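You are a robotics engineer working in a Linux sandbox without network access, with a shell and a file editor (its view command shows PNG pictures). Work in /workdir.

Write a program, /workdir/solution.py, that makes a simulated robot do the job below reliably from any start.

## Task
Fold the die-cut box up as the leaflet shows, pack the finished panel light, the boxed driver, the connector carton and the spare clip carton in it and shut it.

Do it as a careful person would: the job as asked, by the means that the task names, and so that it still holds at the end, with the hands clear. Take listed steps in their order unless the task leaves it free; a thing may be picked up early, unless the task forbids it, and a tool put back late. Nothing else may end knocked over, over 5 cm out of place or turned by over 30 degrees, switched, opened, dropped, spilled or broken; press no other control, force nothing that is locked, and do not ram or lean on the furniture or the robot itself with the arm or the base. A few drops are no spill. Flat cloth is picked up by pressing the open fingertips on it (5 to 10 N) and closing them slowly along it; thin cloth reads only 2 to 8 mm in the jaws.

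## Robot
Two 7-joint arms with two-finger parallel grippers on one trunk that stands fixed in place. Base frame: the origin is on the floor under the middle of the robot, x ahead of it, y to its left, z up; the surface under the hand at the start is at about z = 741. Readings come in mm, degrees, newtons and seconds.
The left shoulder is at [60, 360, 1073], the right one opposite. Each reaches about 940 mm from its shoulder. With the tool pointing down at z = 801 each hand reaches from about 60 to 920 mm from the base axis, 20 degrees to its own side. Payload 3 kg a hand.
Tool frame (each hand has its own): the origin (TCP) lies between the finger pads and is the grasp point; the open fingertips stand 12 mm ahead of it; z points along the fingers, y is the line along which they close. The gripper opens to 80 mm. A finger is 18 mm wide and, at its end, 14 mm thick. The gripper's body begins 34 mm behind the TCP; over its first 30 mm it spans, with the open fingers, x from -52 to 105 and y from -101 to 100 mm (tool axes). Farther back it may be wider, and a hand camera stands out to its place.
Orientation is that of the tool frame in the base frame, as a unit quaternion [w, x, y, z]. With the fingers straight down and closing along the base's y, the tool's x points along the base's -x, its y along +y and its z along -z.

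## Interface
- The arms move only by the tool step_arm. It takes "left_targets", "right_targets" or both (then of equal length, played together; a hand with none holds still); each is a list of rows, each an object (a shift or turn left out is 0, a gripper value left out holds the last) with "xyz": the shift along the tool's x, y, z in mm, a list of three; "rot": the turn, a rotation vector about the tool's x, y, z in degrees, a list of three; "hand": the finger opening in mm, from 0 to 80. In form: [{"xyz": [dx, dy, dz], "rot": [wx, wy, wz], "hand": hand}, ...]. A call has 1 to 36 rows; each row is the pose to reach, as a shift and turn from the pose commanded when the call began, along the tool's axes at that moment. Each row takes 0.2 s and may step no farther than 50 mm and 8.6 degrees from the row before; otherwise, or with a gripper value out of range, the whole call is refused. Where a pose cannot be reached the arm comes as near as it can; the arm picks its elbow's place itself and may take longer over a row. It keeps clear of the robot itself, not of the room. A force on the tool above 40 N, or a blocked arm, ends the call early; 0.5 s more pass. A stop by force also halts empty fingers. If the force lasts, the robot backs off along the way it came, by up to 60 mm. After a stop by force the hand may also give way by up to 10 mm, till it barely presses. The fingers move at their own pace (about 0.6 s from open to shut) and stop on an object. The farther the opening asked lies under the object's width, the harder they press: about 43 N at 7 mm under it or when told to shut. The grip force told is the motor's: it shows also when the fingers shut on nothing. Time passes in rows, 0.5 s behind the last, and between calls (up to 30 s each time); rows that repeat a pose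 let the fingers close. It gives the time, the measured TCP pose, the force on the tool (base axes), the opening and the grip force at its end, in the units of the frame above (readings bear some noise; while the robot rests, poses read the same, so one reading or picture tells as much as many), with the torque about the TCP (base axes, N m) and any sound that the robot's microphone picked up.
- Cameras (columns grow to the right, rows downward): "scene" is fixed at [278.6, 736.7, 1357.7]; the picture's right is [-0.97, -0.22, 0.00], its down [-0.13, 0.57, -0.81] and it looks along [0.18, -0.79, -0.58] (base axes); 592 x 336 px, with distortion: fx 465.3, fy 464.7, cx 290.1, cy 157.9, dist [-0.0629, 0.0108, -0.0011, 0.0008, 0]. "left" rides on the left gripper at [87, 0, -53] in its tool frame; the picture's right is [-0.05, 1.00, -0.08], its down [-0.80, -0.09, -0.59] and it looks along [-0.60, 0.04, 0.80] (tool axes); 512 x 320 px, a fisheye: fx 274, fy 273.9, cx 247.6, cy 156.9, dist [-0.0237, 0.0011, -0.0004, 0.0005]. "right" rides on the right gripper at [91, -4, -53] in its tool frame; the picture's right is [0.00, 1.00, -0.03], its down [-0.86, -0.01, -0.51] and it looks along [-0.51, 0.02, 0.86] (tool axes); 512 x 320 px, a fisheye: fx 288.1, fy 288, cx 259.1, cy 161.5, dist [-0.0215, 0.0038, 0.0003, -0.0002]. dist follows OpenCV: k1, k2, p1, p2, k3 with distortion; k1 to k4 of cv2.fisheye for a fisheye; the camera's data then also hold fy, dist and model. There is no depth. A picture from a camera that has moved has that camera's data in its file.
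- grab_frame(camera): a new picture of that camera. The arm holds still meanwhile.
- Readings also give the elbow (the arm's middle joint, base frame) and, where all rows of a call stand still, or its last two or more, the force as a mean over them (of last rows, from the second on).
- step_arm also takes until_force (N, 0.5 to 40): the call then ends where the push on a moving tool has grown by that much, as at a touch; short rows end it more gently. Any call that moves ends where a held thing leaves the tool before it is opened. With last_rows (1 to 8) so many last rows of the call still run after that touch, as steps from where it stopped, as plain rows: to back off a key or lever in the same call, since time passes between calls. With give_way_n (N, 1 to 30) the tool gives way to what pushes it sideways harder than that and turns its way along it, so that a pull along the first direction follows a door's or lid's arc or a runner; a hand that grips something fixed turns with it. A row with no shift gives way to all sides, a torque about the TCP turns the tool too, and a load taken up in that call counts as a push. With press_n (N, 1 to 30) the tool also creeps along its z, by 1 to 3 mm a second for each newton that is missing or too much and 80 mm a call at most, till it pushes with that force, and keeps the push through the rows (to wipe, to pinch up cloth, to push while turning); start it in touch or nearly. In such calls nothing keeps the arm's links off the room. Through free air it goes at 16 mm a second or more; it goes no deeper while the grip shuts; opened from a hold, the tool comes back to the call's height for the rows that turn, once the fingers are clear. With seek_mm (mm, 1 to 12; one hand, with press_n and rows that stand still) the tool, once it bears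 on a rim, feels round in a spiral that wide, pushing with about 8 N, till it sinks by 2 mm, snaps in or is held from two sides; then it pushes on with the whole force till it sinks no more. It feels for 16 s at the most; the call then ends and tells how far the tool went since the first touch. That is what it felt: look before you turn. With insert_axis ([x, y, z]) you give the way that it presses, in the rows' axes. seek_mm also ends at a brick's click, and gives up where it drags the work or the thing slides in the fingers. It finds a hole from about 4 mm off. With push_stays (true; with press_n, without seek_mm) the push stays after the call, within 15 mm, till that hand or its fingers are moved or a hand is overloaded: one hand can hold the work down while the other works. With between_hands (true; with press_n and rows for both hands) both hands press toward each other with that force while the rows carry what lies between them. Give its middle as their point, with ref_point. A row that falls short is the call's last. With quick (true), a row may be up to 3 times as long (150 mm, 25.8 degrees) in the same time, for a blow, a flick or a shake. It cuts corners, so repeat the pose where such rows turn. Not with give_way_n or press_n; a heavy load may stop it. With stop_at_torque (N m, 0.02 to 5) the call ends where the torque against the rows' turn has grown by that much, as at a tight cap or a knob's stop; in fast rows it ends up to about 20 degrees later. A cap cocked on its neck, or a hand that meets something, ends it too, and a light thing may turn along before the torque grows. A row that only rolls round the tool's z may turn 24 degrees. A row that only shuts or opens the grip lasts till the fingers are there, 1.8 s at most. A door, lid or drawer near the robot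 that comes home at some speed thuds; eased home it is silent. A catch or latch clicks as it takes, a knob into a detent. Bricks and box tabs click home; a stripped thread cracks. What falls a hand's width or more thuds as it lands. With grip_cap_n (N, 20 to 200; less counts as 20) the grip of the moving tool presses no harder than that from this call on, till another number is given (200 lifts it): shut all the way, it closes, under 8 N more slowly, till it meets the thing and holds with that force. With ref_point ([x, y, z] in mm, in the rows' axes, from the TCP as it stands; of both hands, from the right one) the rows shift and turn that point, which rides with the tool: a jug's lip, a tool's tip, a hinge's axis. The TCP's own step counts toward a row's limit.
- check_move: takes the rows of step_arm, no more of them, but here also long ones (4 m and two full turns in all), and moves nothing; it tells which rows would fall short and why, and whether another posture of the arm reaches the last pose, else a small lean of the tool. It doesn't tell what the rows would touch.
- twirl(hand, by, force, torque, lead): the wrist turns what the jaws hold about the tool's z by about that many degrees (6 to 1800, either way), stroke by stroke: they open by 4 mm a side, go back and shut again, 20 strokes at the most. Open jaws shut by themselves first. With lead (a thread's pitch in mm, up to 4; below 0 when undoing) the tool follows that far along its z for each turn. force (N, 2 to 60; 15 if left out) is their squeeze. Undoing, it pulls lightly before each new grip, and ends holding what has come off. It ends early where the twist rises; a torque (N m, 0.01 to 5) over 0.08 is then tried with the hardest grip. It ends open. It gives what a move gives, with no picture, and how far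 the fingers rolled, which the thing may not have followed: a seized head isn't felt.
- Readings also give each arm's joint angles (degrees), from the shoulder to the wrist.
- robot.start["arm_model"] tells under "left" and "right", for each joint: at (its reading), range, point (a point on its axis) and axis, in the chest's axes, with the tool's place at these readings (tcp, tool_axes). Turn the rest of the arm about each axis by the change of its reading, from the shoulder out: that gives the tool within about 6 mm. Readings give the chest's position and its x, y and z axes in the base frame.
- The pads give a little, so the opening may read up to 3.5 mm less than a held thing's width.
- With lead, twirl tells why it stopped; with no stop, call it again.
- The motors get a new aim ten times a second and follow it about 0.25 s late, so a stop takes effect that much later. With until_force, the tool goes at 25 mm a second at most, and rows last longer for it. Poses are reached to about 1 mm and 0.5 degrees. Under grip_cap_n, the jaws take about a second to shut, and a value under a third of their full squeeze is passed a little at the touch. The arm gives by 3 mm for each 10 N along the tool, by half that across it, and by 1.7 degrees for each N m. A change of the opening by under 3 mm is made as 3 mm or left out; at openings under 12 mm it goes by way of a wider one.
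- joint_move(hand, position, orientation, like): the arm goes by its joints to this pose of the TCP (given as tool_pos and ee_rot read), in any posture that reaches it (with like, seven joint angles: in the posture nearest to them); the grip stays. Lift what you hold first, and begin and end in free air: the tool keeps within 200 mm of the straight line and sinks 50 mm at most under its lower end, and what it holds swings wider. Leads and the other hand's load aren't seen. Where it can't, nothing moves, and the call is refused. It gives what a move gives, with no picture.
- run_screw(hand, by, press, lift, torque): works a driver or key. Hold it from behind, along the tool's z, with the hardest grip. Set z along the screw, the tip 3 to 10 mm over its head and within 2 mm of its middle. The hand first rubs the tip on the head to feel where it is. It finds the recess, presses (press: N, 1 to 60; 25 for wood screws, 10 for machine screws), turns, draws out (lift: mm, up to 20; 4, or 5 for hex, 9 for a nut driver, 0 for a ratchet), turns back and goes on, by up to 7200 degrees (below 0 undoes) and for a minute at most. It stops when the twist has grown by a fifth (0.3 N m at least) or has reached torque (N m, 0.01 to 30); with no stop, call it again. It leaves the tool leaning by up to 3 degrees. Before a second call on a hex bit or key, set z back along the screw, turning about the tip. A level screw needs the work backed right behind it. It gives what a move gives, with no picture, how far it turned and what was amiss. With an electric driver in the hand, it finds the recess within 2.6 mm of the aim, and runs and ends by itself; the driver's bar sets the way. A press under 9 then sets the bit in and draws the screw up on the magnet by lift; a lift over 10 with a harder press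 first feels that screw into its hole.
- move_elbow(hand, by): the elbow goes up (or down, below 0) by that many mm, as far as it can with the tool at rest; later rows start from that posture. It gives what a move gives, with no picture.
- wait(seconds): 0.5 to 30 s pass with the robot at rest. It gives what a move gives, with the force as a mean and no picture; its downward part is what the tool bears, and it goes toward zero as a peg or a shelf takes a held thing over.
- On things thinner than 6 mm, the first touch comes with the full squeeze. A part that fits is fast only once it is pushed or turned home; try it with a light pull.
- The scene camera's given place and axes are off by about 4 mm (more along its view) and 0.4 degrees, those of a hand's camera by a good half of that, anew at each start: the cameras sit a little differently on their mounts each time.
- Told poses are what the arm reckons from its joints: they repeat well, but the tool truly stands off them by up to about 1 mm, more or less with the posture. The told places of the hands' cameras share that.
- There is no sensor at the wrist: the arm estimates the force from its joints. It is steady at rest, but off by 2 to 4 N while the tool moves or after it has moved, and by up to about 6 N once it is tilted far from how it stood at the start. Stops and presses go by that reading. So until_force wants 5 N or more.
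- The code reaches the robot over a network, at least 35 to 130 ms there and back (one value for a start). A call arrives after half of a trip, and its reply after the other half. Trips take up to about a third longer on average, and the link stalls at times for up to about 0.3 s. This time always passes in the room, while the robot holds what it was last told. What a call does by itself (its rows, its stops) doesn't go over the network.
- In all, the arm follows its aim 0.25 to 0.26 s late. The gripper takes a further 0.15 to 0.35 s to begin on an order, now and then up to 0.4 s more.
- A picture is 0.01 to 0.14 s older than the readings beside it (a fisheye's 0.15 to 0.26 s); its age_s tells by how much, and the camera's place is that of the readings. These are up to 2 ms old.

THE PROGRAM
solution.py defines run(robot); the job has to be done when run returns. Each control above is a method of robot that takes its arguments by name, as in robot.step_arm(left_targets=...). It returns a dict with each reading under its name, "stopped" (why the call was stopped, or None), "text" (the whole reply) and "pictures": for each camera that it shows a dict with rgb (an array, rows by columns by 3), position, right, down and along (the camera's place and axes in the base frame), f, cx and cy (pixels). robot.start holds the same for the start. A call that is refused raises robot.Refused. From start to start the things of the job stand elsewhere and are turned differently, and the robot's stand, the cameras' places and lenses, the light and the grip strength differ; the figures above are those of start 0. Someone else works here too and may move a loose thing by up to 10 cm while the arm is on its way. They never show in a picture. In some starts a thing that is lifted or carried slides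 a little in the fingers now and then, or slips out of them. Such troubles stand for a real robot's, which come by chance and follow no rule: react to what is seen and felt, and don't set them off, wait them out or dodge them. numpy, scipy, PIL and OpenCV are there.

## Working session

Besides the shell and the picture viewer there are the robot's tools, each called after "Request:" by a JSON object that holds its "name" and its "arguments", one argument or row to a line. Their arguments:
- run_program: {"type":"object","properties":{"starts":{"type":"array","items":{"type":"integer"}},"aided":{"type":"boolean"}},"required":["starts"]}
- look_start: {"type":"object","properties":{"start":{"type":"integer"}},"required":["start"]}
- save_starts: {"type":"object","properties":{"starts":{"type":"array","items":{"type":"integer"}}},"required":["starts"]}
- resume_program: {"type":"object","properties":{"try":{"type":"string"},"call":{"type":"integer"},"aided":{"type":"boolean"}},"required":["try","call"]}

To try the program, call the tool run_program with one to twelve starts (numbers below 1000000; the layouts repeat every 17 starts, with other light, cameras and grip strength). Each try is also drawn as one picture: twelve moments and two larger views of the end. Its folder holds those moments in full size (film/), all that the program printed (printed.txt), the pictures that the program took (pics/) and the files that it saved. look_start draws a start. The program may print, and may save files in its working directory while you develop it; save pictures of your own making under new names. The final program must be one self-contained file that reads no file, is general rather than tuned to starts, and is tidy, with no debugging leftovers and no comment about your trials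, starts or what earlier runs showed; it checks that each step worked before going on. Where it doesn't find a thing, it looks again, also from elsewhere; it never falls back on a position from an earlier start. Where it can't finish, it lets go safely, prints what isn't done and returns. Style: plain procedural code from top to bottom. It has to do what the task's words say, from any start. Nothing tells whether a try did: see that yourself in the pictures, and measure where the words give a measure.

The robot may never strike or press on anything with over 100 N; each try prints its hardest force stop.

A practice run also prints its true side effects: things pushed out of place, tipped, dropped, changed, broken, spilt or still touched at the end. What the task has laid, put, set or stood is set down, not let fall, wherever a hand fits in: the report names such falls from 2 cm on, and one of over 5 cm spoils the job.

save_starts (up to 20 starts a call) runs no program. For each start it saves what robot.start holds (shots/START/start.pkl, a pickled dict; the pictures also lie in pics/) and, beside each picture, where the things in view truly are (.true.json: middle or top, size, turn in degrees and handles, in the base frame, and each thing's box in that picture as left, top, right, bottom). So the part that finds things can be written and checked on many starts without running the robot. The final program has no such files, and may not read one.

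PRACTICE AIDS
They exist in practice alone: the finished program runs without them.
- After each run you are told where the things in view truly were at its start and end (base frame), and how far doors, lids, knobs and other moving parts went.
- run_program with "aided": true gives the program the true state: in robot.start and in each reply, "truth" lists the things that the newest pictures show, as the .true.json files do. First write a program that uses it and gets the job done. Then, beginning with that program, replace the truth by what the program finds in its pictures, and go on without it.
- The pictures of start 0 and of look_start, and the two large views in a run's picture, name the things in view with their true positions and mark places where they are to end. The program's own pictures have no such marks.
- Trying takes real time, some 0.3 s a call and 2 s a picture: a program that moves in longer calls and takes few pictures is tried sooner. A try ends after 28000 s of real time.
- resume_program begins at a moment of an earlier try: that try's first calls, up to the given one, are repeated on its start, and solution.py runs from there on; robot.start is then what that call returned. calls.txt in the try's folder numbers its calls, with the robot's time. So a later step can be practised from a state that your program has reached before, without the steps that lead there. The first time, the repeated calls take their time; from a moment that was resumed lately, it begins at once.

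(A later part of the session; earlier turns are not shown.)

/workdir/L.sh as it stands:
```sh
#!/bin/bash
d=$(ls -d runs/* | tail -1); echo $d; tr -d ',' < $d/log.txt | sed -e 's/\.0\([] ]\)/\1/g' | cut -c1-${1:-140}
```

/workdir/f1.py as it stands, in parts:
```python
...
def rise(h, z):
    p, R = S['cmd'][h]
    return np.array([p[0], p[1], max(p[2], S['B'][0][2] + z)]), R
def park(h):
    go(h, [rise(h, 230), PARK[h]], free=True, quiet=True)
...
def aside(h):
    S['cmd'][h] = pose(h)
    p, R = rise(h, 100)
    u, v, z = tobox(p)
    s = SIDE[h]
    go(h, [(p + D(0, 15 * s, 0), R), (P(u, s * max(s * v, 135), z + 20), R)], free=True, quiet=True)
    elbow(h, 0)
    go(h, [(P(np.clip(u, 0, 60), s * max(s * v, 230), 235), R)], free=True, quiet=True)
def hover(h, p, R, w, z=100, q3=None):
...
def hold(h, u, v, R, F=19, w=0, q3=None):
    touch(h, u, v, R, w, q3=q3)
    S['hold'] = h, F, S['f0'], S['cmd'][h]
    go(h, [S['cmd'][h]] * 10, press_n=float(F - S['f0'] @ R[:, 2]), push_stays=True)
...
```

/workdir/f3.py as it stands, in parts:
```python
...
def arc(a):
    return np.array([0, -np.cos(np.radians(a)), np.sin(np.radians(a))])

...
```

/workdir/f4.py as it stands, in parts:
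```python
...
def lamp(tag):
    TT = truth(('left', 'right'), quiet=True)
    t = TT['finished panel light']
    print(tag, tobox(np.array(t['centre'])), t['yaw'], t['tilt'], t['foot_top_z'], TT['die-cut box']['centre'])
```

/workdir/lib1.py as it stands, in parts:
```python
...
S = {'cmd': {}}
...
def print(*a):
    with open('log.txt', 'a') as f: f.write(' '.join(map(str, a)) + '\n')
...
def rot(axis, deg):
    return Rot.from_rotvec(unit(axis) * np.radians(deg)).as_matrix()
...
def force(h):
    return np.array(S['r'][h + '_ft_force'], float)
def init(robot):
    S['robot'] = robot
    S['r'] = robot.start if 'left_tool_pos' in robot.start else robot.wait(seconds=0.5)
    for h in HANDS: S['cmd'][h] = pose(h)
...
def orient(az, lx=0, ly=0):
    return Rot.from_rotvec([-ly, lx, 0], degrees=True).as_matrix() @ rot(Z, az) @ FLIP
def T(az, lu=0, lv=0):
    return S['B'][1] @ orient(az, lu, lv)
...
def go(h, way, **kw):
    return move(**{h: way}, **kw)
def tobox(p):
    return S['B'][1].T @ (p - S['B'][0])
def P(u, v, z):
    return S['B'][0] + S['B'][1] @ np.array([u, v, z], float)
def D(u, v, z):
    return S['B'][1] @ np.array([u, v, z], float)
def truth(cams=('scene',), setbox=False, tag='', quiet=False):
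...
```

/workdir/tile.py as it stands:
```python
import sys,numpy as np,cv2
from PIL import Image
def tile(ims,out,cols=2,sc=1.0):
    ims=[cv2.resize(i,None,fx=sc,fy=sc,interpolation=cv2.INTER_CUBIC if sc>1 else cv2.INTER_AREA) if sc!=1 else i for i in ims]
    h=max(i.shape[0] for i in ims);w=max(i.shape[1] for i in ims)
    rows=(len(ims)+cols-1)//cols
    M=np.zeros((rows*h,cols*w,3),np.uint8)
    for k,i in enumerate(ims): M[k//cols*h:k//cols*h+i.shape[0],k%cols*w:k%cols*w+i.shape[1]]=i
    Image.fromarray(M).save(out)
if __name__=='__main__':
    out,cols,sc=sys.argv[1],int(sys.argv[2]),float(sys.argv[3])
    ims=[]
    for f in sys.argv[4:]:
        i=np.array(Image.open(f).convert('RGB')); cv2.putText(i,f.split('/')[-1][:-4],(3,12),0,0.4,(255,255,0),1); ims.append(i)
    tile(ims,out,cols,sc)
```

View /workdir/v/a.png

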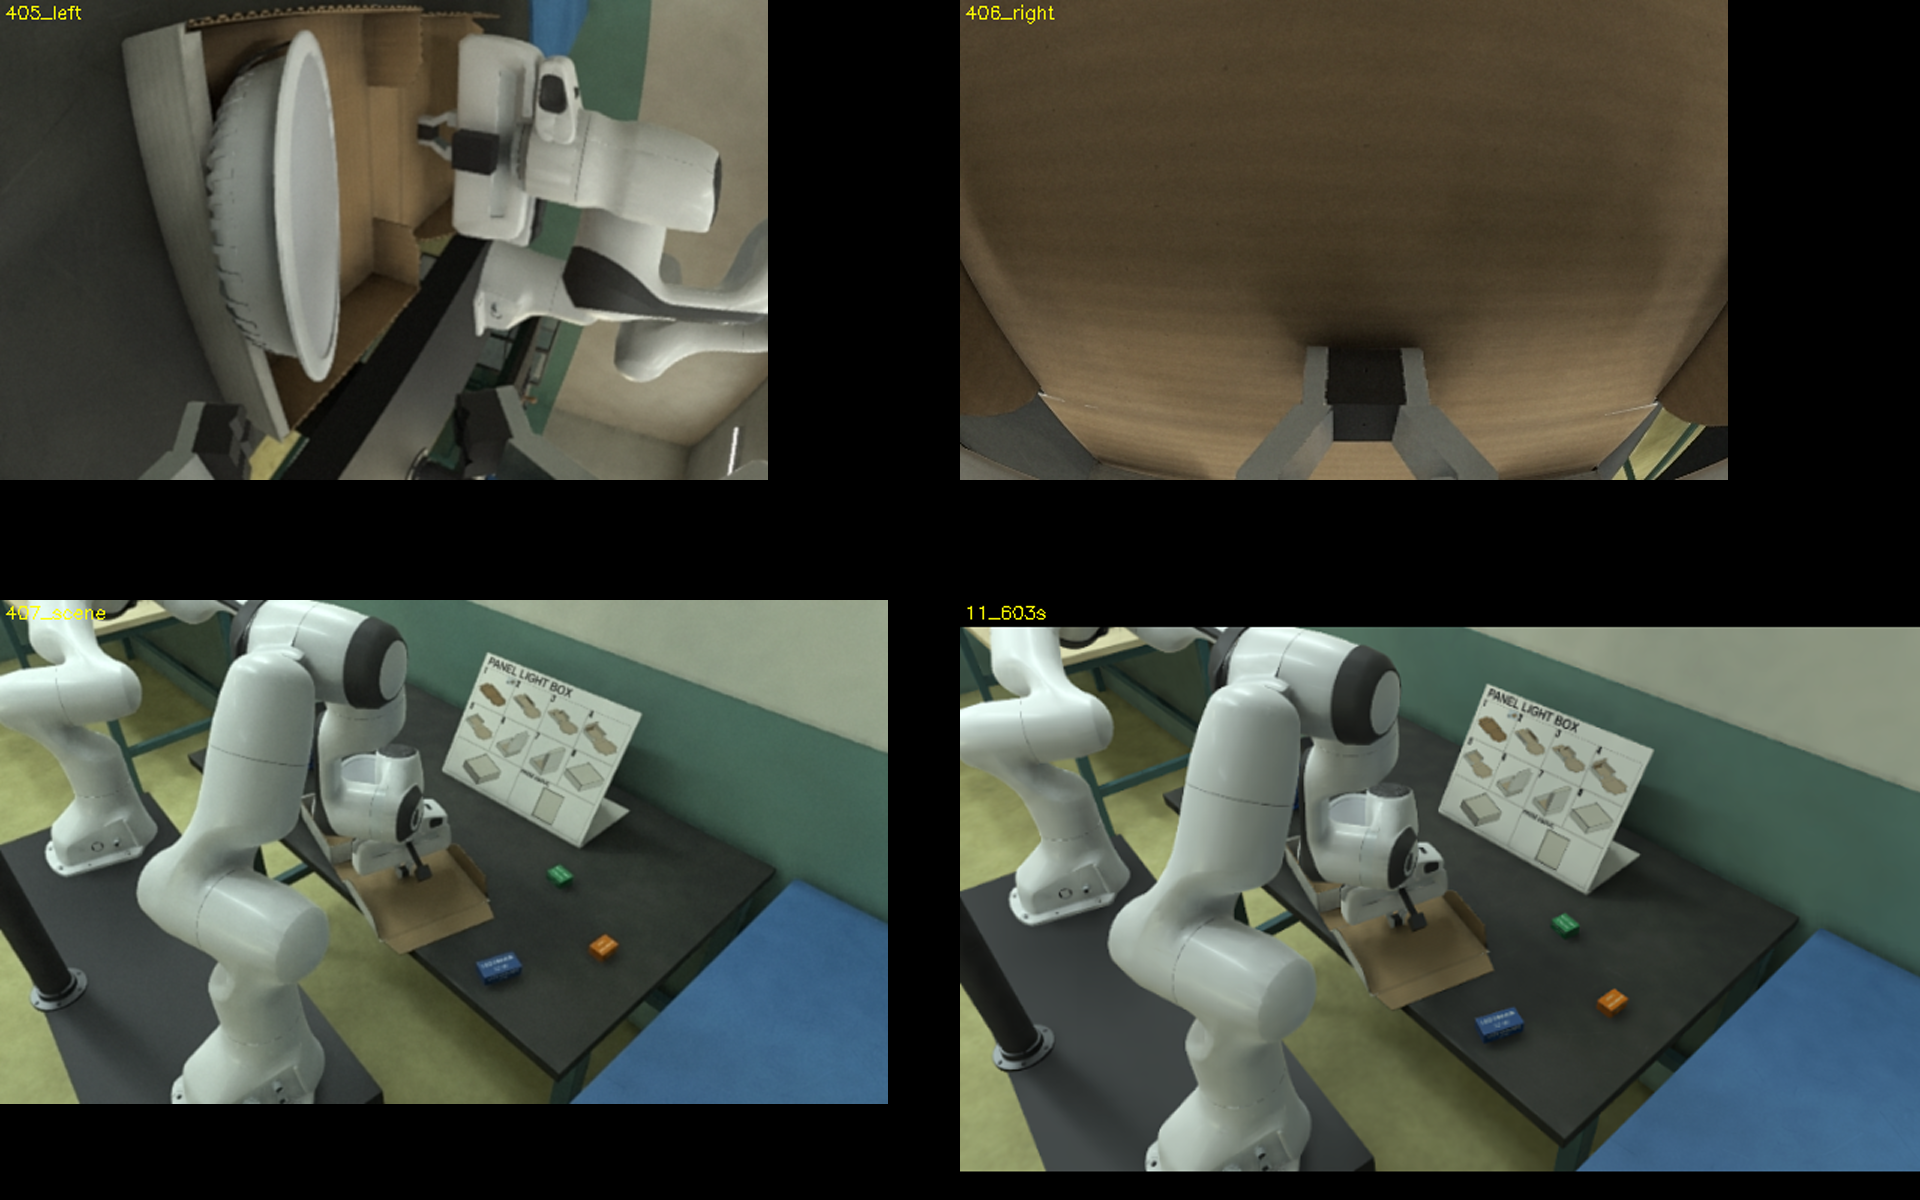

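```bash
cd /workdir && cat >> f4.py <<'EOF'

def seat_lamp():
    h = 'left'
    R = T(90)
    go(h, [(P(25, 160, 170), R, 0), (P(25, 135, 110), R, 0)], free=True)
    for v, z in ((112, 102), (104, 96), (98, 92)):
        go(h, [(P(25, v, z), R, 0)], step=3)
        lamp('push')
    go(h, [(P(25, 118, 92), R, 0), (P(25, 118, 71), R, 0)], step=8)
    for v in (104, 96):
        go(h, [(P(25, v, 71), R, 0)], step=2)
        lamp('push')
EOF
cat > m.py <<'EOF'

def run(robot):
    init(robot)
    S['B'] = (np.array([508, 66, 731.0]), rot(Z, -11))
    S['n'] = 0
    seat_lamp()
EOF
cat lib1.py f1.py f2.py f3.py f4.py m.py > solution.py
```

```text
(no output)
```

Request:
{"name": "resume_program", "arguments": {
  "try": "058_start12",
  "call": 347,
  "aided": true
}}

```text
start 12: the program ran to its end; ended at 617 s after 17 calls; force stops 0; side effects: pz box lid is still touched; picture: runs/059_start12/film.png
truly, at the start (base frame, mm): die-cut box middle [546.0, 13.0, 733.0], turned 170.0 degrees; finished panel light middle [522.0, 382.0, 820.0], turned 4.0 degrees; die-cut box inside top [545.0, 11.0, 734.0], turned 170.0 degrees; boxed driver middle [453.0, -428.0, 742.0], turned -17.0 degrees; connector carton middle [631.0, -510.0, 741.0], turned -179.0 degrees; spare clip carton middle [709.0, -329.0, 741.0], turned -95.0 degrees; die-cut box right side middle [402.0, 37.0, 733.0], turned to 0.0 degrees (shut 90.0, open 0.0); die-cut box right front ear middle [423.0, 159.0, 733.0], turned to 0.0 degrees (shut 90.0, open 0.0); die-cut box front wall middle [567.0, 135.0, 733.0], turned to -0.0 degrees (shut 90.0, open 0.0); die-cut box wall top middle [572.0, 165.0, 733.0], turned to -0.0 degrees (shut 90.0, open 0.0); die-cut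 box inner wall middle [577.0, 194.0, 733.0], turned to -0.0 degrees (shut 90.0, open 0.0); die-cut box right back ear middle [381.0, -85.0, 733.0], turned to 0.0 degrees (shut 90.0, open 0.0); die-cut box back wall middle [525.0, -110.0, 733.0], turned to -0.0 degrees (shut 90.0, open 0.0); die-cut box lid middle [505.0, -227.0, 733.0], turned to 0.0 degrees (shut 90.0, open 0.0); die-cut box lid flap middle [486.0, -340.0, 733.0], turned to 0.0 degrees (shut 90.0, open 0.0); spring clip middle [450.0, 371.0, 819.0], turned to -0.0 degrees (shut 0.0, open 140.0)
truly, at the end (base frame, mm): die-cut box middle [508.0, 66.0, 733.0], turned 169.0 degrees; finished panel light middle [535.0, 70.0, 761.0], turned 169.0 degrees; boxed driver middle [453.0, -428.0, 742.0], turned -17.0 degrees; connector carton middle [631.0, -510.0, 741.0], turned -179.0 degrees; spare clip carton middle [709.0, -329.0, 741.0], turned -95.0 degrees; die-cut box wall top middle [525.0, 159.0, 786.0], turned to 83.6 degrees (shut 90.0, open 0.0); die-cut box inner wall middle [524.0, 156.0, 761.0], turned to 95.6 degrees (shut 90.0, open 0.0); die-cut box front wall middle [526.0, 163.0, 759.0], turned to 89.5 degrees (shut 90.0, open 0.0); die-cut box lid middle [462.0, -173.0, 733.0], turned to 0.0 degrees (shut 90.0, open 0.0); die-cut box back wall middle [485.0, -56.0, 733.0], turned to -0.0 degrees (shut 90.0, open 0.0); die-cut box right lid wing middle [348.0, -154.0, 754.0], turned to 86.5 degrees (shut 90.0, open 0.0); die-cut box left lid wing middle [576.0, -198.0, 754.0], turned to 86.3 degrees (shut 90.0, open 0.0); die-cut box right back ear middle [401.0, -10.0, 759.0], turned to 88.6 degrees (shut 90.0, open 0.0); die-cut box left back ear middle [579.0, -43.0, 760.0], turned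 to 89.7 degrees (shut 90.0, open 0.0); die-cut box left side middle [626.0, 44.0, 759.0], turned to 88.9 degrees (shut 90.0, open 0.0); die-cut box lid flap middle [441.0, -285.0, 733.0], turned to 0.0 degrees (shut 90.0, open 0.0)
truly, parts that move: die-cut box right side turns from 90 (shut) to 0 (open) degrees: 0 at the start, 0 to 89.8 on the way, 89.8 at the end; die-cut box right front ear turns from 90 (shut) to 0 (open) degrees: 0 at the start, 0 to 0 on the way, 0 at the end; die-cut box front wall turns from 90 (shut) to 0 (open) degrees: -0 at the start, -0 to 89.5 on the way, 89.5 at the end; die-cut box wall top turns from 90 (shut) to 0 (open) degrees: -0 at the start, -0 to 83.6 on the way, 83.6 at the end; die-cut box inner wall turns from 90 (shut) to 0 (open) degrees: -0 at the start, -0 to 95.6 on the way, 95.6 at the end; die-cut box right back ear turns from 90 (shut) to 0 (open) degrees: 0 at the start, 0 to 88.6 on the way, 88.6 at the end; die-cut box back wall turns from 90 (shut) to 0 (open) degrees: -0 at the start, -0 to -0 on the way, -0 at the end; die-cut box lid turns from 90 (shut) to 0 (open) degrees: 0 at the start, 0 to 0 on the way, 0 at the end
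```

```bash
cd /workdir && ./L.sh 200
```

```text
runs/059_start12
#1 607s l [24.9 135.3 109.2] e [-0.1 0.3 -0.8] 0.5 F [0 -1 1] w 0 21 o [-3 -4 13] 
#2 609s l [24.9 111.8 103] e [-0.1 -0.2 1] 0.2 F [-1 0 1] w 0 20 o [-3 -5 15] 
push [26.3 32.6 48. ] 169 154 [725 832] [508 66 733]
#5 610s l [25 104.6 97.1] e [0 0.6 1.1] 0.2 F [-1 0 0] w 0 21 o [-3 -4 15] 
push [25.4 16.1 31. ] 169 171 [731 792] [508 66 733]
#8 612s l [24.7 98.1 92.8] e [-0.3 0.1 0.8] 0.2 F [-2 0 -1] w 0 20 o [-2 -4 12] 
push [25.4 16.1 31. ] 169 171 [731 792] [508 66 733]
#11 614s l [24.2 118 71.3] e [-0.8 -0 0.3] 0.2 F [1 -1 0] w 0 21 o [-3 -4 14] 
#12 615s l [25.1 103.8 72] e [0.1 -0.2 1] 0.2 F [-1 0 -1] w 0 21 o [-2 -4 12] 
push [26.  13.2 31. ] 169 171 [731 792] [508 66 733]
#15 617s l [25.3 96.4 72.2] e [0.3 0.4 1.2] 0.2 F [0 0 -1] w 0 21 o [-2 -4 12] 
push [25.7  9.1 30. ] 169 172 [731 790] [508 66 733]
```

```bash
cd /workdir && python - <<'EOF'
s=open('f4.py').read()
s=s[:s.index('def seat_lamp')]
s+='''def seat_lamp():
    h = 'left'
    R = T(90)
    aside('right')
    hold('right', 0, -270, T(270), 14, q3=10)
    go(h, [(P(25, 160, 170), R, 0), (P(25, 135, 110), R, 0)], free=True)
    go(h, [(P(25, v, z), R, 0) for v, z in ((112, 102), (104, 96), (98, 92))], step=2.5)
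    lamp('push')
    go(h, [(P(25, -35, 90), R, 0), (P(25, -35, 64), R, 0)], free=True)
    f0 = force(h)
    go(h, [(P(25, -35, 45), R, 0)], until_force=5, step=1.5)
    p = S['cmd'][h][0]
    go(h, [(p, R)] * 3 + [(p + D(0, -30, 0), R)], press_n=float(6 + f0[2]), step=2)
    go(h, [rise(h, 110)], free=True)
    lamp('drag')

def carton(name, c, yaw, u, v, az, w):
    h = 'right'
    a = (yaw + 90 - 130) % 180 + 130
    R = orient(a)
    g = np.array([c[0], c[1], S['B'][0][2] + 20])
    go(h, [rise(h, 150), (g + Z * 130, R, min(w + 20, 80)), (g + Z * 30, R)], free=True)
    go(h, [(g, R)], step=6)
    go(h, [(g, R, 0)] * 7, grip_cap_n=20)
    go(h, [(g + Z * 130, R), (P(u, v, 150), T(az)), (P(u, v, 85), T(az))], free=True)
    go(h, [(P(u, v, 32), T(az))], step=5, until_force=6)
    go(h, [(P(u, v, 20), T(az))], step=1.5, until_force=5)
    p, R = S['cmd'][h]
    go(h, [(p, R, w + 6)] * 4 + [(p + Z * 80, R)], step=10, free=True)
    t = truth((h,), quiet=True).get(name)
    print(name, t and (tobox(np.array(t['centre'])), t['yaw'], t['tilt']))
'''
open('f4.py','w').write(s)
EOF
cat > m.py <<'EOF'

def run(robot):
    init(robot)
    S['B'] = (np.array([508, 66, 731.0]), rot(Z, -11))
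    S['n'] = 0
    seat_lamp()
    aside('left'); park('left')
    aside('right')
    carton('boxed driver', (453, -428), -17, -90, -4, 180, 70)
    carton('connector carton', (631, -510), -179 + 90, -83, 58, 270, 30)
    carton('spare clip carton', (709, -329), -95 + 90, -81, -66, 270, 34)
    truth(('scene',))
EOF
cat lib1.py f1.py f2.py f3.py f4.py m.py > solution.py
```

```text
(no output)
```

Request:
{"name": "resume_program", "arguments": {
  "try": "058_start12",
  "call": 347,
  "aided": true
}}

```text
start 12: the program ran to its end; ended at 707 s after 50 calls; force stops 0; side effects: none; picture: runs/060_start12/film.png
truly, at the start (base frame, mm): die-cut box middle [546.0, 13.0, 733.0], turned 170.0 degrees; finished panel light middle [522.0, 382.0, 820.0], turned 4.0 degrees; die-cut box inside top [545.0, 11.0, 734.0], turned 170.0 degrees; boxed driver middle [453.0, -428.0, 742.0], turned -17.0 degrees; connector carton middle [631.0, -510.0, 741.0], turned -179.0 degrees; spare clip carton middle [709.0, -329.0, 741.0], turned -95.0 degrees; die-cut box right side middle [402.0, 37.0, 733.0], turned to 0.0 degrees (shut 90.0, open 0.0); die-cut box right front ear middle [423.0, 159.0, 733.0], turned to 0.0 degrees (shut 90.0, open 0.0); die-cut box front wall middle [567.0, 135.0, 733.0], turned to -0.0 degrees (shut 90.0, open 0.0); die-cut box wall top middle [572.0, 165.0, 733.0], turned to -0.0 degrees (shut 90.0, open 0.0); die-cut box inner wall middle [577.0, 194.0, 733.0], turned to -0.0 degrees (shut 90.0, open 0.0); die-cut box right back ear middle [381.0, -85.0, 733.0], turned to 0.0 degrees (shut 90.0, open 0.0); die-cut box back wall middle [525.0, -110.0, 733.0], turned to -0.0 degrees (shut 90.0, open 0.0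); die-cut box lid middle [505.0, -227.0, 733.0], turned to 0.0 degrees (shut 90.0, open 0.0); die-cut box lid flap middle [486.0, -340.0, 733.0], turned to 0.0 degrees (shut 90.0, open 0.0); spring clip middle [450.0, 371.0, 819.0], turned to -0.0 degrees (shut 0.0, open 140.0)
truly, at the end (base frame, mm): die-cut box middle [500.0, 69.0, 733.0], turned 170.0 degrees; finished panel light middle [533.0, 60.0, 752.0], turned 176.0 degrees; die-cut box inside top [500.0, 67.0, 734.0], turned 170.0 degrees; boxed driver middle [411.0, 80.0, 745.0], turned -100.0 degrees; connector carton middle [434.0, 139.0, 744.0], turned -102.0 degrees; spare clip carton middle [414.0, 18.0, 744.0], turned -102.0 degrees; die-cut box right back ear middle [394.0, -9.0, 760.0], turned to 88.6 degrees (shut 90.0, open 0.0); die-cut box right side middle [382.0, 90.0, 759.0], turned to 88.8 degrees (shut 90.0, open 0.0); spring clip middle [460.0, 66.0, 746.0], turned to -0.0 degrees (shut 0.0, open 140.0); die-cut box back wall middle [478.0, -53.0, 733.0], turned to 0.0 degrees (shut 90.0, open 0.0); die-cut box right front ear middle [427.0, 178.0, 760.0], turned to 89.7 degrees (shut 90.0, open 0.0); die-cut box left back ear middle [573.0, -40.0, 760.0], turned to 89.7 degrees (shut 90.0, open 0.0); die-cut box wall top middle [517.0, 162.0, 786.0], turned to 83.6 degrees (shut 90.0, open 0.0); die-cut box inner wall middle [516.0, 158.0, 761.0], turned to 95.6 degrees (shut 90.0, open 0.0); die-cut box front wall middle [517.0, 165.0, 759.0], turned to 89.5 degrees (shut 90.0, open 0.0); die-cut box right lid wing middle [342.0, -154.0, 754.0], turned to 86.5 degrees (shut 90.0, open 0.0)
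truly, parts that move: die-cut box right side turns from 90 (shut) to 0 (open) degrees: 0 at the start, 0 to 89.8 on the way, 88.8 at the end; die-cut box right front ear turns from 90 (shut) to 0 (open) degrees: 0 at the start, 0 to 89.7 on the way, 89.7 at the end; die-cut box front wall turns from 90 (shut) to 0 (open) degrees: -0 at the start, -0 to 89.5 on the way, 89.5 at the end; die-cut box wall top turns from 90 (shut) to 0 (open) degrees: -0 at the start, -0 to 83.6 on the way, 83.6 at the end; die-cut box inner wall turns from 90 (shut) to 0 (open) degrees: -0 at the start, -0 to 95.6 on the way, 95.6 at the end; die-cut box right back ear turns from 90 (shut) to 0 (open) degrees: 0 at the start, 0 to 88.6 on the way, 88.6 at the end; die-cut box back wall turns from 90 (shut) to 0 (open) degrees: -0 at the start, -0 to -0 on the way, 0 at the end; die-cut box lid turns from 90 (shut) to 0 (open) degrees: 0 at the start, 0 to 0 on the way, -0 at the end
```

```bash
cd /workdir && ./L.sh 200
```

```text
runs/060_start12
elbow right 13 0.3
elbow right -2.2 9.5
#8 616s r [-0.1 -270.4 15.6] e [0 0 -0.2] 0.1 F [-4 -4 15] w 0 21 o [0 -1 -1] 
#9 619s l [24.4 134.8 109.5] e [-0.6 -0.2 -0.5] 0.2 F [0 -2 1] w 0 20 o [-4 -4 16] 
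#10 623s l [25 98.8 92.2] e [0 0.8 0.2] 0.2 F [1 0 -1] w 0 21 o [-4 -4 16] 
push [25.2 17.1 31. ] 169 171 [731 793] [508 66 733]
#13 625s l [24.9 -34.5 63.6] e [-0.1 0.5 -0.4] 0.2 F [0 -1 0] w 0 21 o [-5 -4 16] 
#14 627s l [24.7 -34.1 54.3] e [-0.3 0.9 9.3] 0 F [0 0 0] w 0 21 o [-4 -4 15] touch
#15 631s l [26.4 -63.9 51] e [1.7 0.2 -3.3] 0.1 F [0 1 3] w 0 20 o [-4 -4 16] 
#16 632s l [25.3 -63.5 106.1] e [-1.1 0.4 -3.9] 0.1 F [0 0 0] w 0 21 o [-3 -5 14] 
drag [ 27.8 -11.9  21. ] 170 180 [734 770] [508 66 733]
elbow left 34.6 1.7
elbow right 12.5 4.9
#26 646s r [41.5 -495.8 50.3] e [1.2 -0.4 0.3] 0.2 F [0 -1 1] w 79.9 0 o [0 -1 0] 
#27 648s r [41 -495 20.2] e [0.7 0.4 0.2] 0.2 F [0 0 1] w 79.9 0 o [0 -2 -1] 
#28 650s r [41 -495.2 20] e [0.8 0.3 0] 0.2 F [0 0 1] w 68.6 16 o [0 -2 -1] 
#29 655s r [-88.7 -2.9 83.7] e [1.3 1.1 -1.3] 0.4 F [-1 -2 -1] w 68.6 16 o [-1 -1 -1] 
#30 658s r [-89.6 -4.2 32.3] e [0.4 -0.2 0.3] 0.4 F [0 -1 2] w 68.6 16 o [-1 0 0] 
#31 660s r [-89.6 -3.5 23] e [0.4 0.5 3] 0.4 F [-2 0 1] w 68.6 16 o [-1 0 0] touch
#32 664s r [-89.8 -4.2 102.7] e [-0.3 -0.8 -0.3] 0.3 F [-1 -1 0] w 75.9 0 o [-1 0 0] 
boxed driver (array([-90.8  -4.4  14. ]) -100 0)
#34 668s r [231 -542.2 51.6] e [0.4 -0.2 1.6] 0.3 F [-1 -1 0] w 49.5 0 o [0 0 -1] 
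#35 670s r [230.1 -541.6 20.9] e [-0.6 0.4 0.9] 0.3 F [-2 -1 2] w 49.5 0 o [0 0 -1] 
#36 673s r [230 -541.7 20.9] e [-0.7 0.3 0.9] 0.3 F [-2 -1 2] w 29 16 o [0 0 0] 
#37 678s r [-85.8 58.1 86.4] e [-2.8 0.1 1.4] 0.5 F [-1 0 0] w 29 16 o [0 -1 0] 
#38 681s r [-82.1 57.1 35.1] e [0.9 -0.9 3.1] 0.3 F [0 -2 0] w 29 16 o [-1 -1 0] touch
#39 682s r [-81.7 57.6 33.3] e [1.3 -0.4 13.3] 0.2 F [-1 -3 0] w 29 16 o [0 -1 0] touch
#40 686s r [-82.7 57.1 113.7] e [-1 -0.5 0.4] 0 F [1 -1 -2] w 36 0 o [0 -1 -1] 
connector carton (array([-84.6  57.9  13. ]) -101 0)
#42 690s r [273.1 -348.7 51] e [0.4 0.7 1] 0.1 F [-1 -2 0] w 54.1 0 o [-1 -1 0] 
#43 692s r [272.5 -349.3 20.2] e [-0.2 0.1 0.2] 0.1 F [0 -1 2] w 54.1 0 o [-1 -1 0] 
#44 695s r [272.6 -349.3 20.2] e [-0.1 0.1 0.2] 0.1 F [0 -1 2] w 33 16 o [-1 -1 0] 
#45 699s r [-81.5 -66.3 84.8] e [-0.5 -0.3 -0.2] 0.3 F [-1 0 0] w 33 15 o [-1 -1 1] 
#46 702s r [-80.9 -65.4 32.2] e [0.1 0.6 0.2] 0.2 F [0 -1 1] w 33 16 o [0 -1 1] 
#47 704s r [-80.3 -65.3 23] e [0.7 0.7 3] 0.2 F [-2 -2 1] w 33 16 o [0 -1 1] touch
#48 707s r [-80.8 -65.8 103.4] e [-0.5 -0.5 0.4] 0.1 F [0 -1 0] w 39.9 0 o [0 -1 1] 
spare clip carton (array([-83.1 -65.1  13. ]) -102 0)
#50 TRUTH  FrWa=90 InWa=96 WaTo=84 lBaEa=90 rBaEa=89 rFrEa=90 rLiWi=86 rSi=89 [([500 69 733] 170 0)]
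```

```bash
cd /workdir
ls runs/060_start12/pics; tail -1 runs/060_start12/calls.txt; python tile.py v/a.png 2 1.5 $(ls runs/060_start12/pics/*.png | tail -4)
```

```text
410_scene.json
410_scene.png
421_left.json
421_left.png
422_right.json
422_right.png
427_left.json
427_left.png
428_right.json
428_right.png
444_right.json
444_right.png
453_right.json
453_right.png
462_right.json
462_right.png
463_scene.json
463_scene.png
397 707.4 s grab_frame
```

View /workdir/v/a.png

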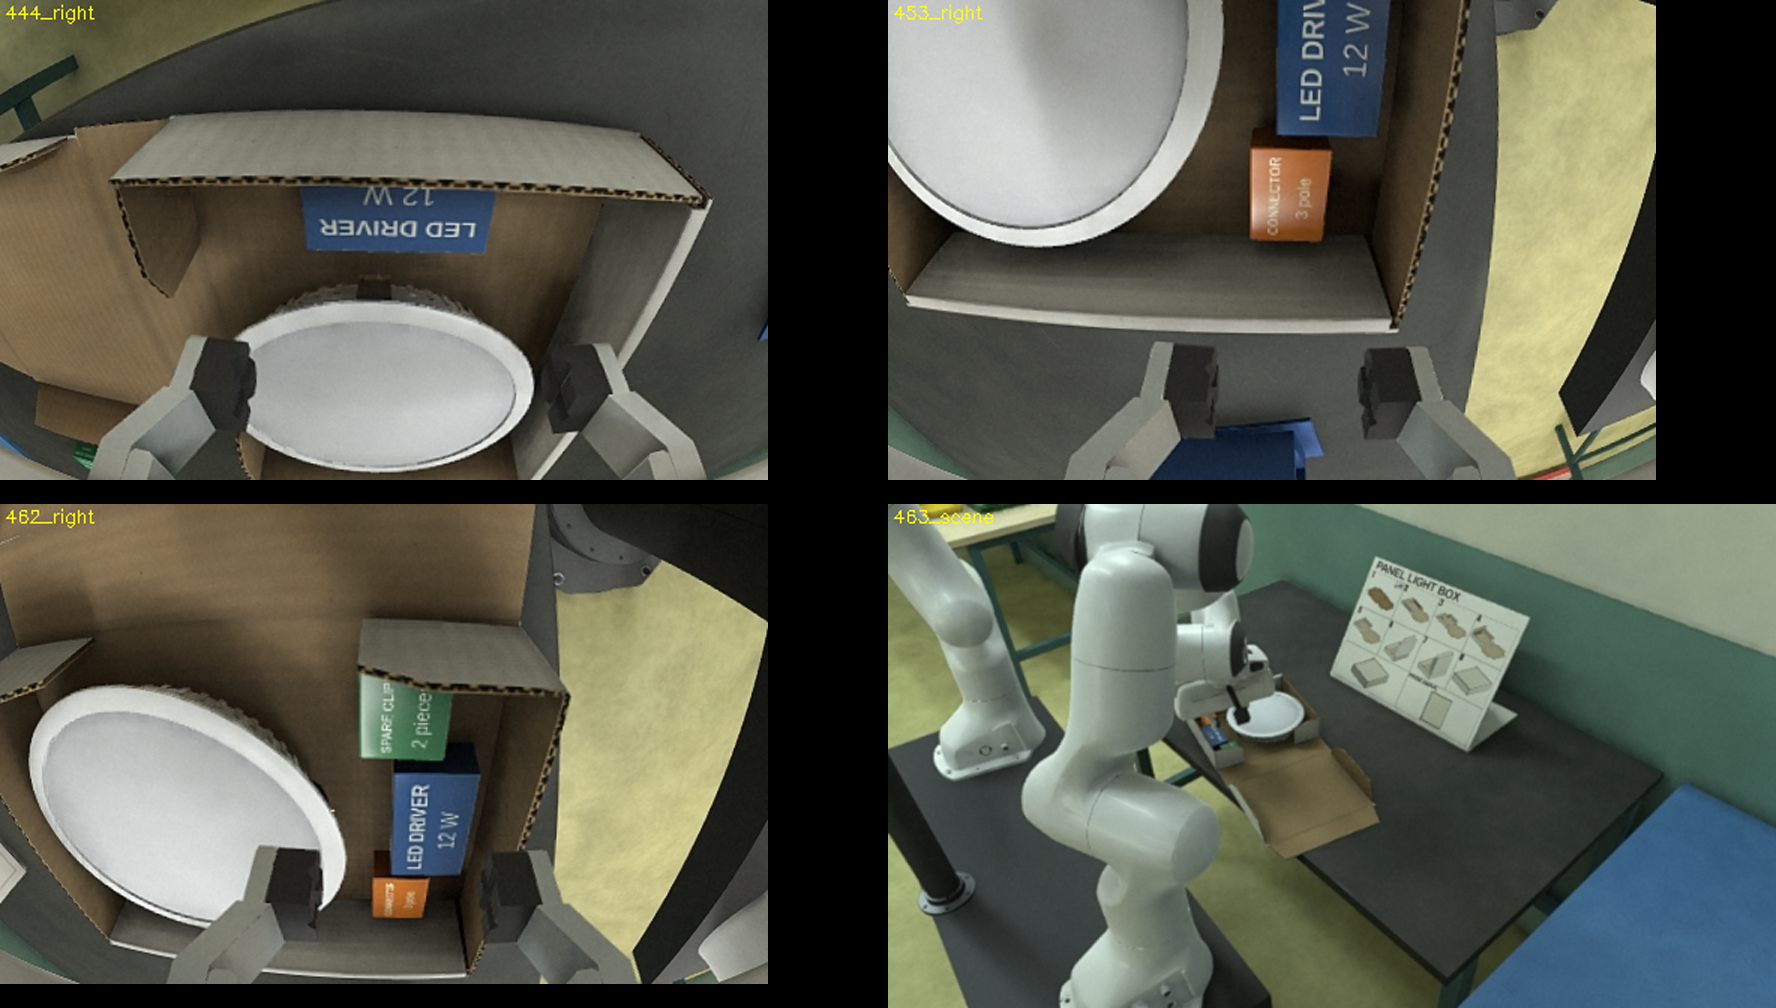

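```bash
cd /workdir && cat > f5.py <<'EOF'

def pinch_side(v):
    hover('left', P(-120, v, 44), T(90), 26, 100, q3=10)
    go('left', [(P(-120, v, 44), T(90), 0)] * 5, grip_cap_n=200)

def on_lid(a, u, r, up):
    return P(*(np.array([u, -97.5, 1.5]) + r * arc(a) + up * arc(a + 90)))

def raise_back():
    h = 'right'
    at = lambda a, w: (on_lid(a, 117, 170, 30), T(270, 0, a - 18), w)
    hover(h, *at(0, 30), 110, q3=25)
    go(h, [at(0, 0)] * 5, grip_cap_n=200)
    go(h, [at(a, 0) for a in np.linspace(0, 64, 24)])
    truth((h, 'left'))
    go(h, [at(a, 0) for a in np.linspace(60, 29, 7)] + [at(29, 30)] * 4)
    p, R, w = at(29, 30)
    go(h, [(p - R[:, 2] * 60, R, w)], free=True, step=15)
    return truth((h, 'left'))

def fold_flap(a0):
    h = 'right'
    def at(a, flap, w, out=26):
        return on_lid(a, 0, 238.2, 0) + D(*arc(a + flap)) * out, T(180, 0, a + flap - 90), w
    go(h, [(on_lid(a0, 40, 260, 140), T(220, 0, -20), 76), at(a0, 12, 76, 85)], free=True)
    go(h, [at(a0, 12, 76)], step=10)
    go(h, [at(a0 + 6, 6, 40), at(a0 + 12, 0, 10)] + [at(a0 + 12, 0, 0)] * 4, step=10)
    truth((h, 'left'))
    go(h, [at(a0 + 12 - t * (a0 + 11), t * 90, 0) for t in np.linspace(0, 1, 20)] + [at(1, f, 0) for f in (97, 104, 111, 118)])
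    truth((h, 'left'))
    go(h, [at(1 + t * 24, 118 - t * 58, 0) for t in np.linspace(0, 1, 10)] + [at(25, 60, 40)] * 4 + [at(25, 60, 40, 100)], free=True)
    return truth((h, 'left'))
EOF
cat > m.py <<'EOF'

def run(robot):
    init(robot)
    S['B'] = (np.array([500, 69, 731.0]), rot(Z, -10.3))
    S['n'] = 0
    aside('right')
    pinch_side(40)
    TT = raise_back()
    fold_flap(TT['die-cut box back wall']['now'])
EOF
cat lib1.py f1.py f2.py f3.py f4.py f5.py m.py > solution.py
```

```text
(no output)
```

Request:
{"name": "resume_program", "arguments": {
  "try": "060_start12",
  "call": 397,
  "aided": true
}}

```text
start 12: the program ran to its end; ended at 753 s after 28 calls; force stops 1, the hardest at 91 N; side effects: pz box right side is still touched; picture: runs/061_start12/film.png
truly, at the start (base frame, mm): die-cut box middle [546.0, 13.0, 733.0], turned 170.0 degrees; finished panel light middle [522.0, 382.0, 820.0], turned 4.0 degrees; die-cut box inside top [545.0, 11.0, 734.0], turned 170.0 degrees; boxed driver middle [453.0, -428.0, 742.0], turned -17.0 degrees; connector carton middle [631.0, -510.0, 741.0], turned -179.0 degrees; spare clip carton middle [709.0, -329.0, 741.0], turned -95.0 degrees; die-cut box right side middle [402.0, 37.0, 733.0], turned to 0.0 degrees (shut 90.0, open 0.0); die-cut box right front ear middle [423.0, 159.0, 733.0], turned to 0.0 degrees (shut 90.0, open 0.0); die-cut box front wall middle [567.0, 135.0, 733.0], turned to -0.0 degrees (shut 90.0, open 0.0); die-cut box wall top middle [572.0, 165.0, 733.0], turned to -0.0 degrees (shut 90.0, open 0.0); die-cut box inner wall middle [577.0, 194.0, 733.0], turned to -0.0 degrees (shut 90.0, open 0.0); die-cut box right back ear middle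 [381.0, -85.0, 733.0], turned to 0.0 degrees (shut 90.0, open 0.0); die-cut box back wall middle [525.0, -110.0, 733.0], turned to -0.0 degrees (shut 90.0, open 0.0); die-cut box lid middle [505.0, -227.0, 733.0], turned to 0.0 degrees (shut 90.0, open 0.0); die-cut box lid flap middle [486.0, -340.0, 733.0], turned to 0.0 degrees (shut 90.0, open 0.0); spring clip middle [450.0, 371.0, 819.0], turned to -0.0 degrees (shut 0.0, open 140.0)
truly, at the end (base frame, mm): die-cut box middle [500.0, 69.0, 733.0], turned 170.0 degrees; finished panel light middle [531.0, 61.0, 752.0], turned 175.0 degrees; die-cut box inside top [499.0, 68.0, 734.0], turned 170.0 degrees; boxed driver middle [410.0, 81.0, 745.0], turned -100.0 degrees; connector carton middle [434.0, 140.0, 744.0], turned -101.0 degrees; spare clip carton middle [412.0, 19.0, 744.0], turned -101.0 degrees; die-cut box right side middle [382.0, 91.0, 759.0], turned to 90.0 degrees (shut 90.0, open 0.0); die-cut box right front ear middle [428.0, 178.0, 759.0], turned to 89.6 degrees (shut 90.0, open 0.0); spring clip middle [459.0, 67.0, 746.0], turned to -0.0 degrees (shut 0.0, open 140.0); die-cut box inner wall middle [516.0, 159.0, 761.0], turned to 95.6 degrees (shut 90.0, open 0.0); die-cut box wall top middle [517.0, 162.0, 786.0], turned to 83.6 degrees (shut 90.0, open 0.0); die-cut box front wall middle [517.0, 166.0, 759.0], turned to 89.5 degrees (shut 90.0, open 0.0); die-cut box right back ear middle [394.0, -8.0, 759.0], turned to 88.5 degrees (shut 90.0, open 0.0); die-cut box lid flap middle [438.0, -269.0, 778.0], turned to 59.0 degrees (shut 90.0, open 0.0); die-cut box lid middle [456.0, -169.0, 749.0], turned to -1.6 degrees (shut 90.0, open 0.0); die-cut box back wall middle [478.0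, -53.0, 736.0], turned to 7.3 degrees (shut 90.0, open 0.0)
truly, parts that move: die-cut box right side turns from 90 (shut) to 0 (open) degrees: 0 at the start, 0 to 90.8 on the way, 90 at the end; die-cut box right front ear turns from 90 (shut) to 0 (open) degrees: 0 at the start, 0 to 89.6 on the way, 89.6 at the end; die-cut box front wall turns from 90 (shut) to 0 (open) degrees: -0 at the start, -0 to 89.5 on the way, 89.5 at the end; die-cut box wall top turns from 90 (shut) to 0 (open) degrees: -0 at the start, -0 to 83.6 on the way, 83.6 at the end; die-cut box inner wall turns from 90 (shut) to 0 (open) degrees: -0 at the start, -0 to 95.6 on the way, 95.6 at the end; die-cut box right back ear turns from 90 (shut) to 0 (open) degrees: 0 at the start, 0 to 88.6 on the way, 88.5 at the end; die-cut box back wall turns from 90 (shut) to 0 (open) degrees: -0 at the start, -0 to 57 on the way, 7.3 at the end; die-cut box lid turns from 90 (shut) to 0 (open) degrees: 0 at the start, -2 to 7.3 on the way, -1.6 at the end
```

```bash
cd /workdir && ./L.sh 200
```

```text
runs/061_start12
elbow right 21.3 2.1
#6 718s l [-119.7 40.1 43.8] e [0.3 0.1 -0.2] 0.4 F [0 -1 1] w 3 27 o [-1 -1 -1] 
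elbow right -4.5 40.0
#10 724s r [116.3 -266.6 32.1] e [-0.7 0.9 0.6] 0.4 F [0 0 0] w 2.6 27 o [2 -2 0] 
#11 730s r [117.6 -144.6 167.6] e [0.6 0.4 0.2] 0.7 F [0 -2 -2] w 3 27 o [-1 0 1] 
#13 TRUTH  BaWa=57 FrWa=90 InWa=96 Li=7 WaTo=84 lBaEa=90 lLiWi=89 lSi=89 rBaEa=89 rSi=91 [([501 72 734] 171 0)]
#14 733s r [116.7 -230.5 110.9] e [-0.3 1.2 0.7] 0.7 F [0 -1 1] w 30 0 o [0 1 2] 
#15 734s r [116.3 -219.1 169.4] e [-0.7 1 0.3] 0.6 F [0 -1 -1] w 30 0 o [0 0 1] 
#17 TRUTH  BaWa=12 FrWa=90 InWa=96 Li=-2 WaTo=84 lBaEa=90 lLiWi=86 rBaEa=89 rFrEa=90 rSi=90 [([500 70 733] 170 0)]
#18 738s r [-0.1 -406.9 87.7] e [-0.1 0.7 -0.1] 0.4 F [1 -2 1] w 76.2 0 o [-1 1 3] 
#19 740s r [1.3 -369.5 70.7] e [1.3 -15.7 7.3] 3.3 F [2 -1 2] w 76.2 0 o [-1 1 1] STOP in row 6 (right hand): the force on the tool passed its limit at 91 N (the reading
#20 743s r [0.1 -338.8 111.1] e [0.1 -0.7 0.5] 0.9 F [0 -4 2] w 3 27 o [0 0 0] 
#22 TRUTH  FrWa=90 InWa=96 WaTo=84 lLiWi=86 rBaEa=89 rFrEa=90 rLiWi=86 rSi=90 [([500 70 733] 170 0)]
#23 748s r [-0.4 -322.1 29.4] e [-0.4 1 1] 0.8 F [-1 -1 0] w 3 27 o [0 -2 0] 
#25 TRUTH  FrWa=90 InWa=96 LiFl=117 WaTo=84 lLiWi=86 rBaEa=89 rFrEa=90 rLiWi=86 rSi=90 [([500 69 733] 170 0)]
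#26 753s r [0.1 -324 202.1] e [0.1 -1.9 0.3] 0.8 F [-1 -1 0] w 39.9 0 o [0 0 0] 
#28 TRUTH  BaWa=7 FrWa=90 InWa=96 Li=-2 LiFl=59 WaTo=84 rBaEa=88 rFrEa=90 rSi=90 [([500 69 733] 170 0)]
```

```bash
cd /workdir
tail -9 runs/061_start12/calls.txt
cat >> f5.py <<'EOF'

def press_flap(tops):
    h = 'right'
    def at(f, r, lean, w):
        R = T(180, 0, lean)
        return on_lid(0, 0, 238.2, 0) + D(*(arc(f) * r - 1.5 * arc(f + 90))) - R @ [0, -w / 2, 12.4], R, w
    go(h, [at(118, 14, 28, 8), at(118, 16, 24, 14), at(118, 19, 18, 20), at(120, 23, 12, 26), at(122, 27, 6, 32), at(125, 30, 0, 36)])
    for top in tops:
        go(h, [at(f, 30, 0, 36) for f in np.linspace(125, top, 12)])
        truth((h,))
        go(h, [at(f, 30, 0, 36) for f in np.linspace(top, 105, 6)])
    p, R, w = at(80, 30, 0, 50)
    go(h, [(p, R, w), (p + Z * 90, R, w)], step=10, free=True)
    truth((h,))

def lid_point(a, b, r, off=1.5):
    return P(*(np.array([0, -97.5, 1.5]) + 53 * arc(a) + r * arc(a + b) - off * arc(a + b + 90)))

def swing():
    h = 'right'
    def at(t, r, lean):
        R = T(180, 0, lean)
        corner = min((R @ [0, y, 12.4] for y in (-14, 14)), key=lambda c: -c @ D(*arc(t + 90)))
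        return lid_point(min(t, 90), max(t - 90, 0), r) - corner, R, 0
    return at
EOF
cat > m.py <<'EOF'

def run(robot):
    init(robot)
    S['B'] = (np.array([500, 69, 731.0]), rot(Z, -10.3))
    S['n'] = 0
    press_flap((168, 170, 170))
EOF
cat lib1.py f1.py f2.py f3.py f4.py f5.py m.py > solution.py
```

```text
417 743.1 s step_arm
418 743.1 s grab_frame
419 743.2 s grab_frame
420 748.5 s step_arm
421 748.6 s grab_frame
422 748.6 s grab_frame
423 753.0 s step_arm
424 753.0 s grab_frame
425 753.1 s grab_frame
```

Request:
{"name": "resume_program", "arguments": {
  "try": "061_start12",
  "call": 420,
  "aided": true
}}

```text
start 12: the program ran to its end; ended at 768 s after 12 calls; force stops 1, the hardest at 91 N; side effects: pz box right side is still touched; picture: runs/062_start12/film.png
truly, at the start (base frame, mm): die-cut box middle [546.0, 13.0, 733.0], turned 170.0 degrees; finished panel light middle [522.0, 382.0, 820.0], turned 4.0 degrees; die-cut box inside top [545.0, 11.0, 734.0], turned 170.0 degrees; boxed driver middle [453.0, -428.0, 742.0], turned -17.0 degrees; connector carton middle [631.0, -510.0, 741.0], turned -179.0 degrees; spare clip carton middle [709.0, -329.0, 741.0], turned -95.0 degrees; die-cut box right side middle [402.0, 37.0, 733.0], turned to 0.0 degrees (shut 90.0, open 0.0); die-cut box right front ear middle [423.0, 159.0, 733.0], turned to 0.0 degrees (shut 90.0, open 0.0); die-cut box front wall middle [567.0, 135.0, 733.0], turned to -0.0 degrees (shut 90.0, open 0.0); die-cut box wall top middle [572.0, 165.0, 733.0], turned to -0.0 degrees (shut 90.0, open 0.0); die-cut box inner wall middle [577.0, 194.0, 733.0], turned to -0.0 degrees (shut 90.0, open 0.0); die-cut box right back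 ear middle [381.0, -85.0, 733.0], turned to 0.0 degrees (shut 90.0, open 0.0); die-cut box back wall middle [525.0, -110.0, 733.0], turned to -0.0 degrees (shut 90.0, open 0.0); die-cut box lid middle [505.0, -227.0, 733.0], turned to 0.0 degrees (shut 90.0, open 0.0); die-cut box lid flap middle [486.0, -340.0, 733.0], turned to 0.0 degrees (shut 90.0, open 0.0); spring clip middle [450.0, 371.0, 819.0], turned to -0.0 degrees (shut 0.0, open 140.0)
truly, at the end (base frame, mm): die-cut box middle [500.0, 70.0, 733.0], turned 170.0 degrees; finished panel light middle [531.0, 62.0, 752.0], turned 175.0 degrees; die-cut box inside top [500.0, 68.0, 734.0], turned 170.0 degrees; boxed driver middle [411.0, 81.0, 745.0], turned -100.0 degrees; connector carton middle [434.0, 140.0, 744.0], turned -101.0 degrees; spare clip carton middle [413.0, 19.0, 744.0], turned -101.0 degrees; die-cut box right side middle [382.0, 91.0, 759.0], turned to 89.9 degrees (shut 90.0, open 0.0); spring clip middle [459.0, 68.0, 746.0], turned to -0.0 degrees (shut 0.0, open 140.0); die-cut box lid flap middle [441.0, -259.0, 756.0], turned to 93.3 degrees (shut 90.0, open 0.0); die-cut box inner wall middle [516.0, 159.0, 761.0], turned to 95.6 degrees (shut 90.0, open 0.0); die-cut box wall top middle [517.0, 163.0, 786.0], turned to 83.6 degrees (shut 90.0, open 0.0); die-cut box front wall middle [517.0, 166.0, 760.0], turned to 89.5 degrees (shut 90.0, open 0.0); die-cut box right back ear middle [395.0, -8.0, 759.0], turned to 88.5 degrees (shut 90.0, open 0.0); die-cut box lid middle [457.0, -169.0, 734.0], turned to -2.4 degrees (shut 90.0, open 0.0); die-cut box right lid wing middle [342.0, -153.0, 755.0], turned to 86.4 degrees (shut 90.0, open 0.0); die-cut box left lid wing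 middle [571.0, -194.0, 755.0], turned to 86.3 degrees (shut 90.0, open 0.0)
truly, parts that move: die-cut box right side turns from 90 (shut) to 0 (open) degrees: 0 at the start, 0 to 90.8 on the way, 89.9 at the end; die-cut box right front ear turns from 90 (shut) to 0 (open) degrees: 0 at the start, 0 to 89.7 on the way, 89.6 at the end; die-cut box front wall turns from 90 (shut) to 0 (open) degrees: -0 at the start, -0 to 89.5 on the way, 89.5 at the end; die-cut box wall top turns from 90 (shut) to 0 (open) degrees: -0 at the start, -0 to 83.6 on the way, 83.6 at the end; die-cut box inner wall turns from 90 (shut) to 0 (open) degrees: -0 at the start, -0 to 95.6 on the way, 95.6 at the end; die-cut box right back ear turns from 90 (shut) to 0 (open) degrees: 0 at the start, 0 to 88.6 on the way, 88.5 at the end; die-cut box back wall turns from 90 (shut) to 0 (open) degrees: -0 at the start, -0 to 12.4 on the way, 2.1 at the end; die-cut box lid turns from 90 (shut) to 0 (open) degrees: 0 at the start, -2.4 to 7.3 on the way, -2.4 at the end
```

```bash
cd /workdir && ./L.sh 200
```

```text
runs/062_start12
#1 751s r [1 -304.1 39.7] e [1 -2.4 0.4] 0.3 F [1 -6 0] w 37.6 3 o [-2 5 2] 
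#2 754s r [0.6 -288.9 23.4] e [0.6 -0.2 1.8] 0.3 F [1 -4 7] w 37 1 o [-1 4 1] 
#3 TRUTH  BaWa=2 FrWa=90 InWa=96 Li=-2 LiFl=163 WaTo=84 lLiWi=86 rBaEa=88 rLiWi=86 rSi=90 [([500 72 733] 170 0)]
#4 756s r [0 -312.1 43.3] e [0 -0.7 0] 0.1 F [0 -2 1] w 36.6 1 o [0 0 1] 
#5 759s r [0.1 -288.4 22.1] e [0.1 -0 1.5] 0.3 F [-1 -2 5] w 36.6 0 o [1 1 1] 
#6 TRUTH  BaWa=2 FrWa=90 InWa=96 Li=-2 LiFl=167 WaTo=84 lLiWi=86 rBaEa=88 rLiWi=86 rSi=90 [([500 71 733] 170 0)]
#7 760s r [-0 -312 42.5] e [-0 -0.6 -0.8] 0.1 F [0 -1 0] w 36.6 0 o [-1 1 4] 
#8 764s r [-0.1 -288.7 21.4] e [-0.1 -0.3 0.8] 0.3 F [0 -2 5] w 36.6 0 o [0 1 1] 
#9 TRUTH  BaWa=2 FrWa=90 InWa=96 Li=-2 LiFl=168 WaTo=84 lLiWi=86 rBaEa=88 rLiWi=86 rSi=90 [([500 71 733] 170 0)]
#10 765s r [-0.1 -311.9 42.8] e [-0.1 -0.5 -0.5] 0.1 F [-1 -1 0] w 36.6 0 o [1 0 1] 
#11 768s r [0.1 -318 133] e [0.1 -0.6 -0.2] 0.2 F [0 -1 0] w 49.5 0 o [0 0 1] 
#12 TRUTH  FrWa=90 InWa=96 Li=-2 LiFl=93 WaTo=84 lLiWi=86 rBaEa=88 rLiWi=86 rSi=90 [([500 70 733] 170 0)]
```

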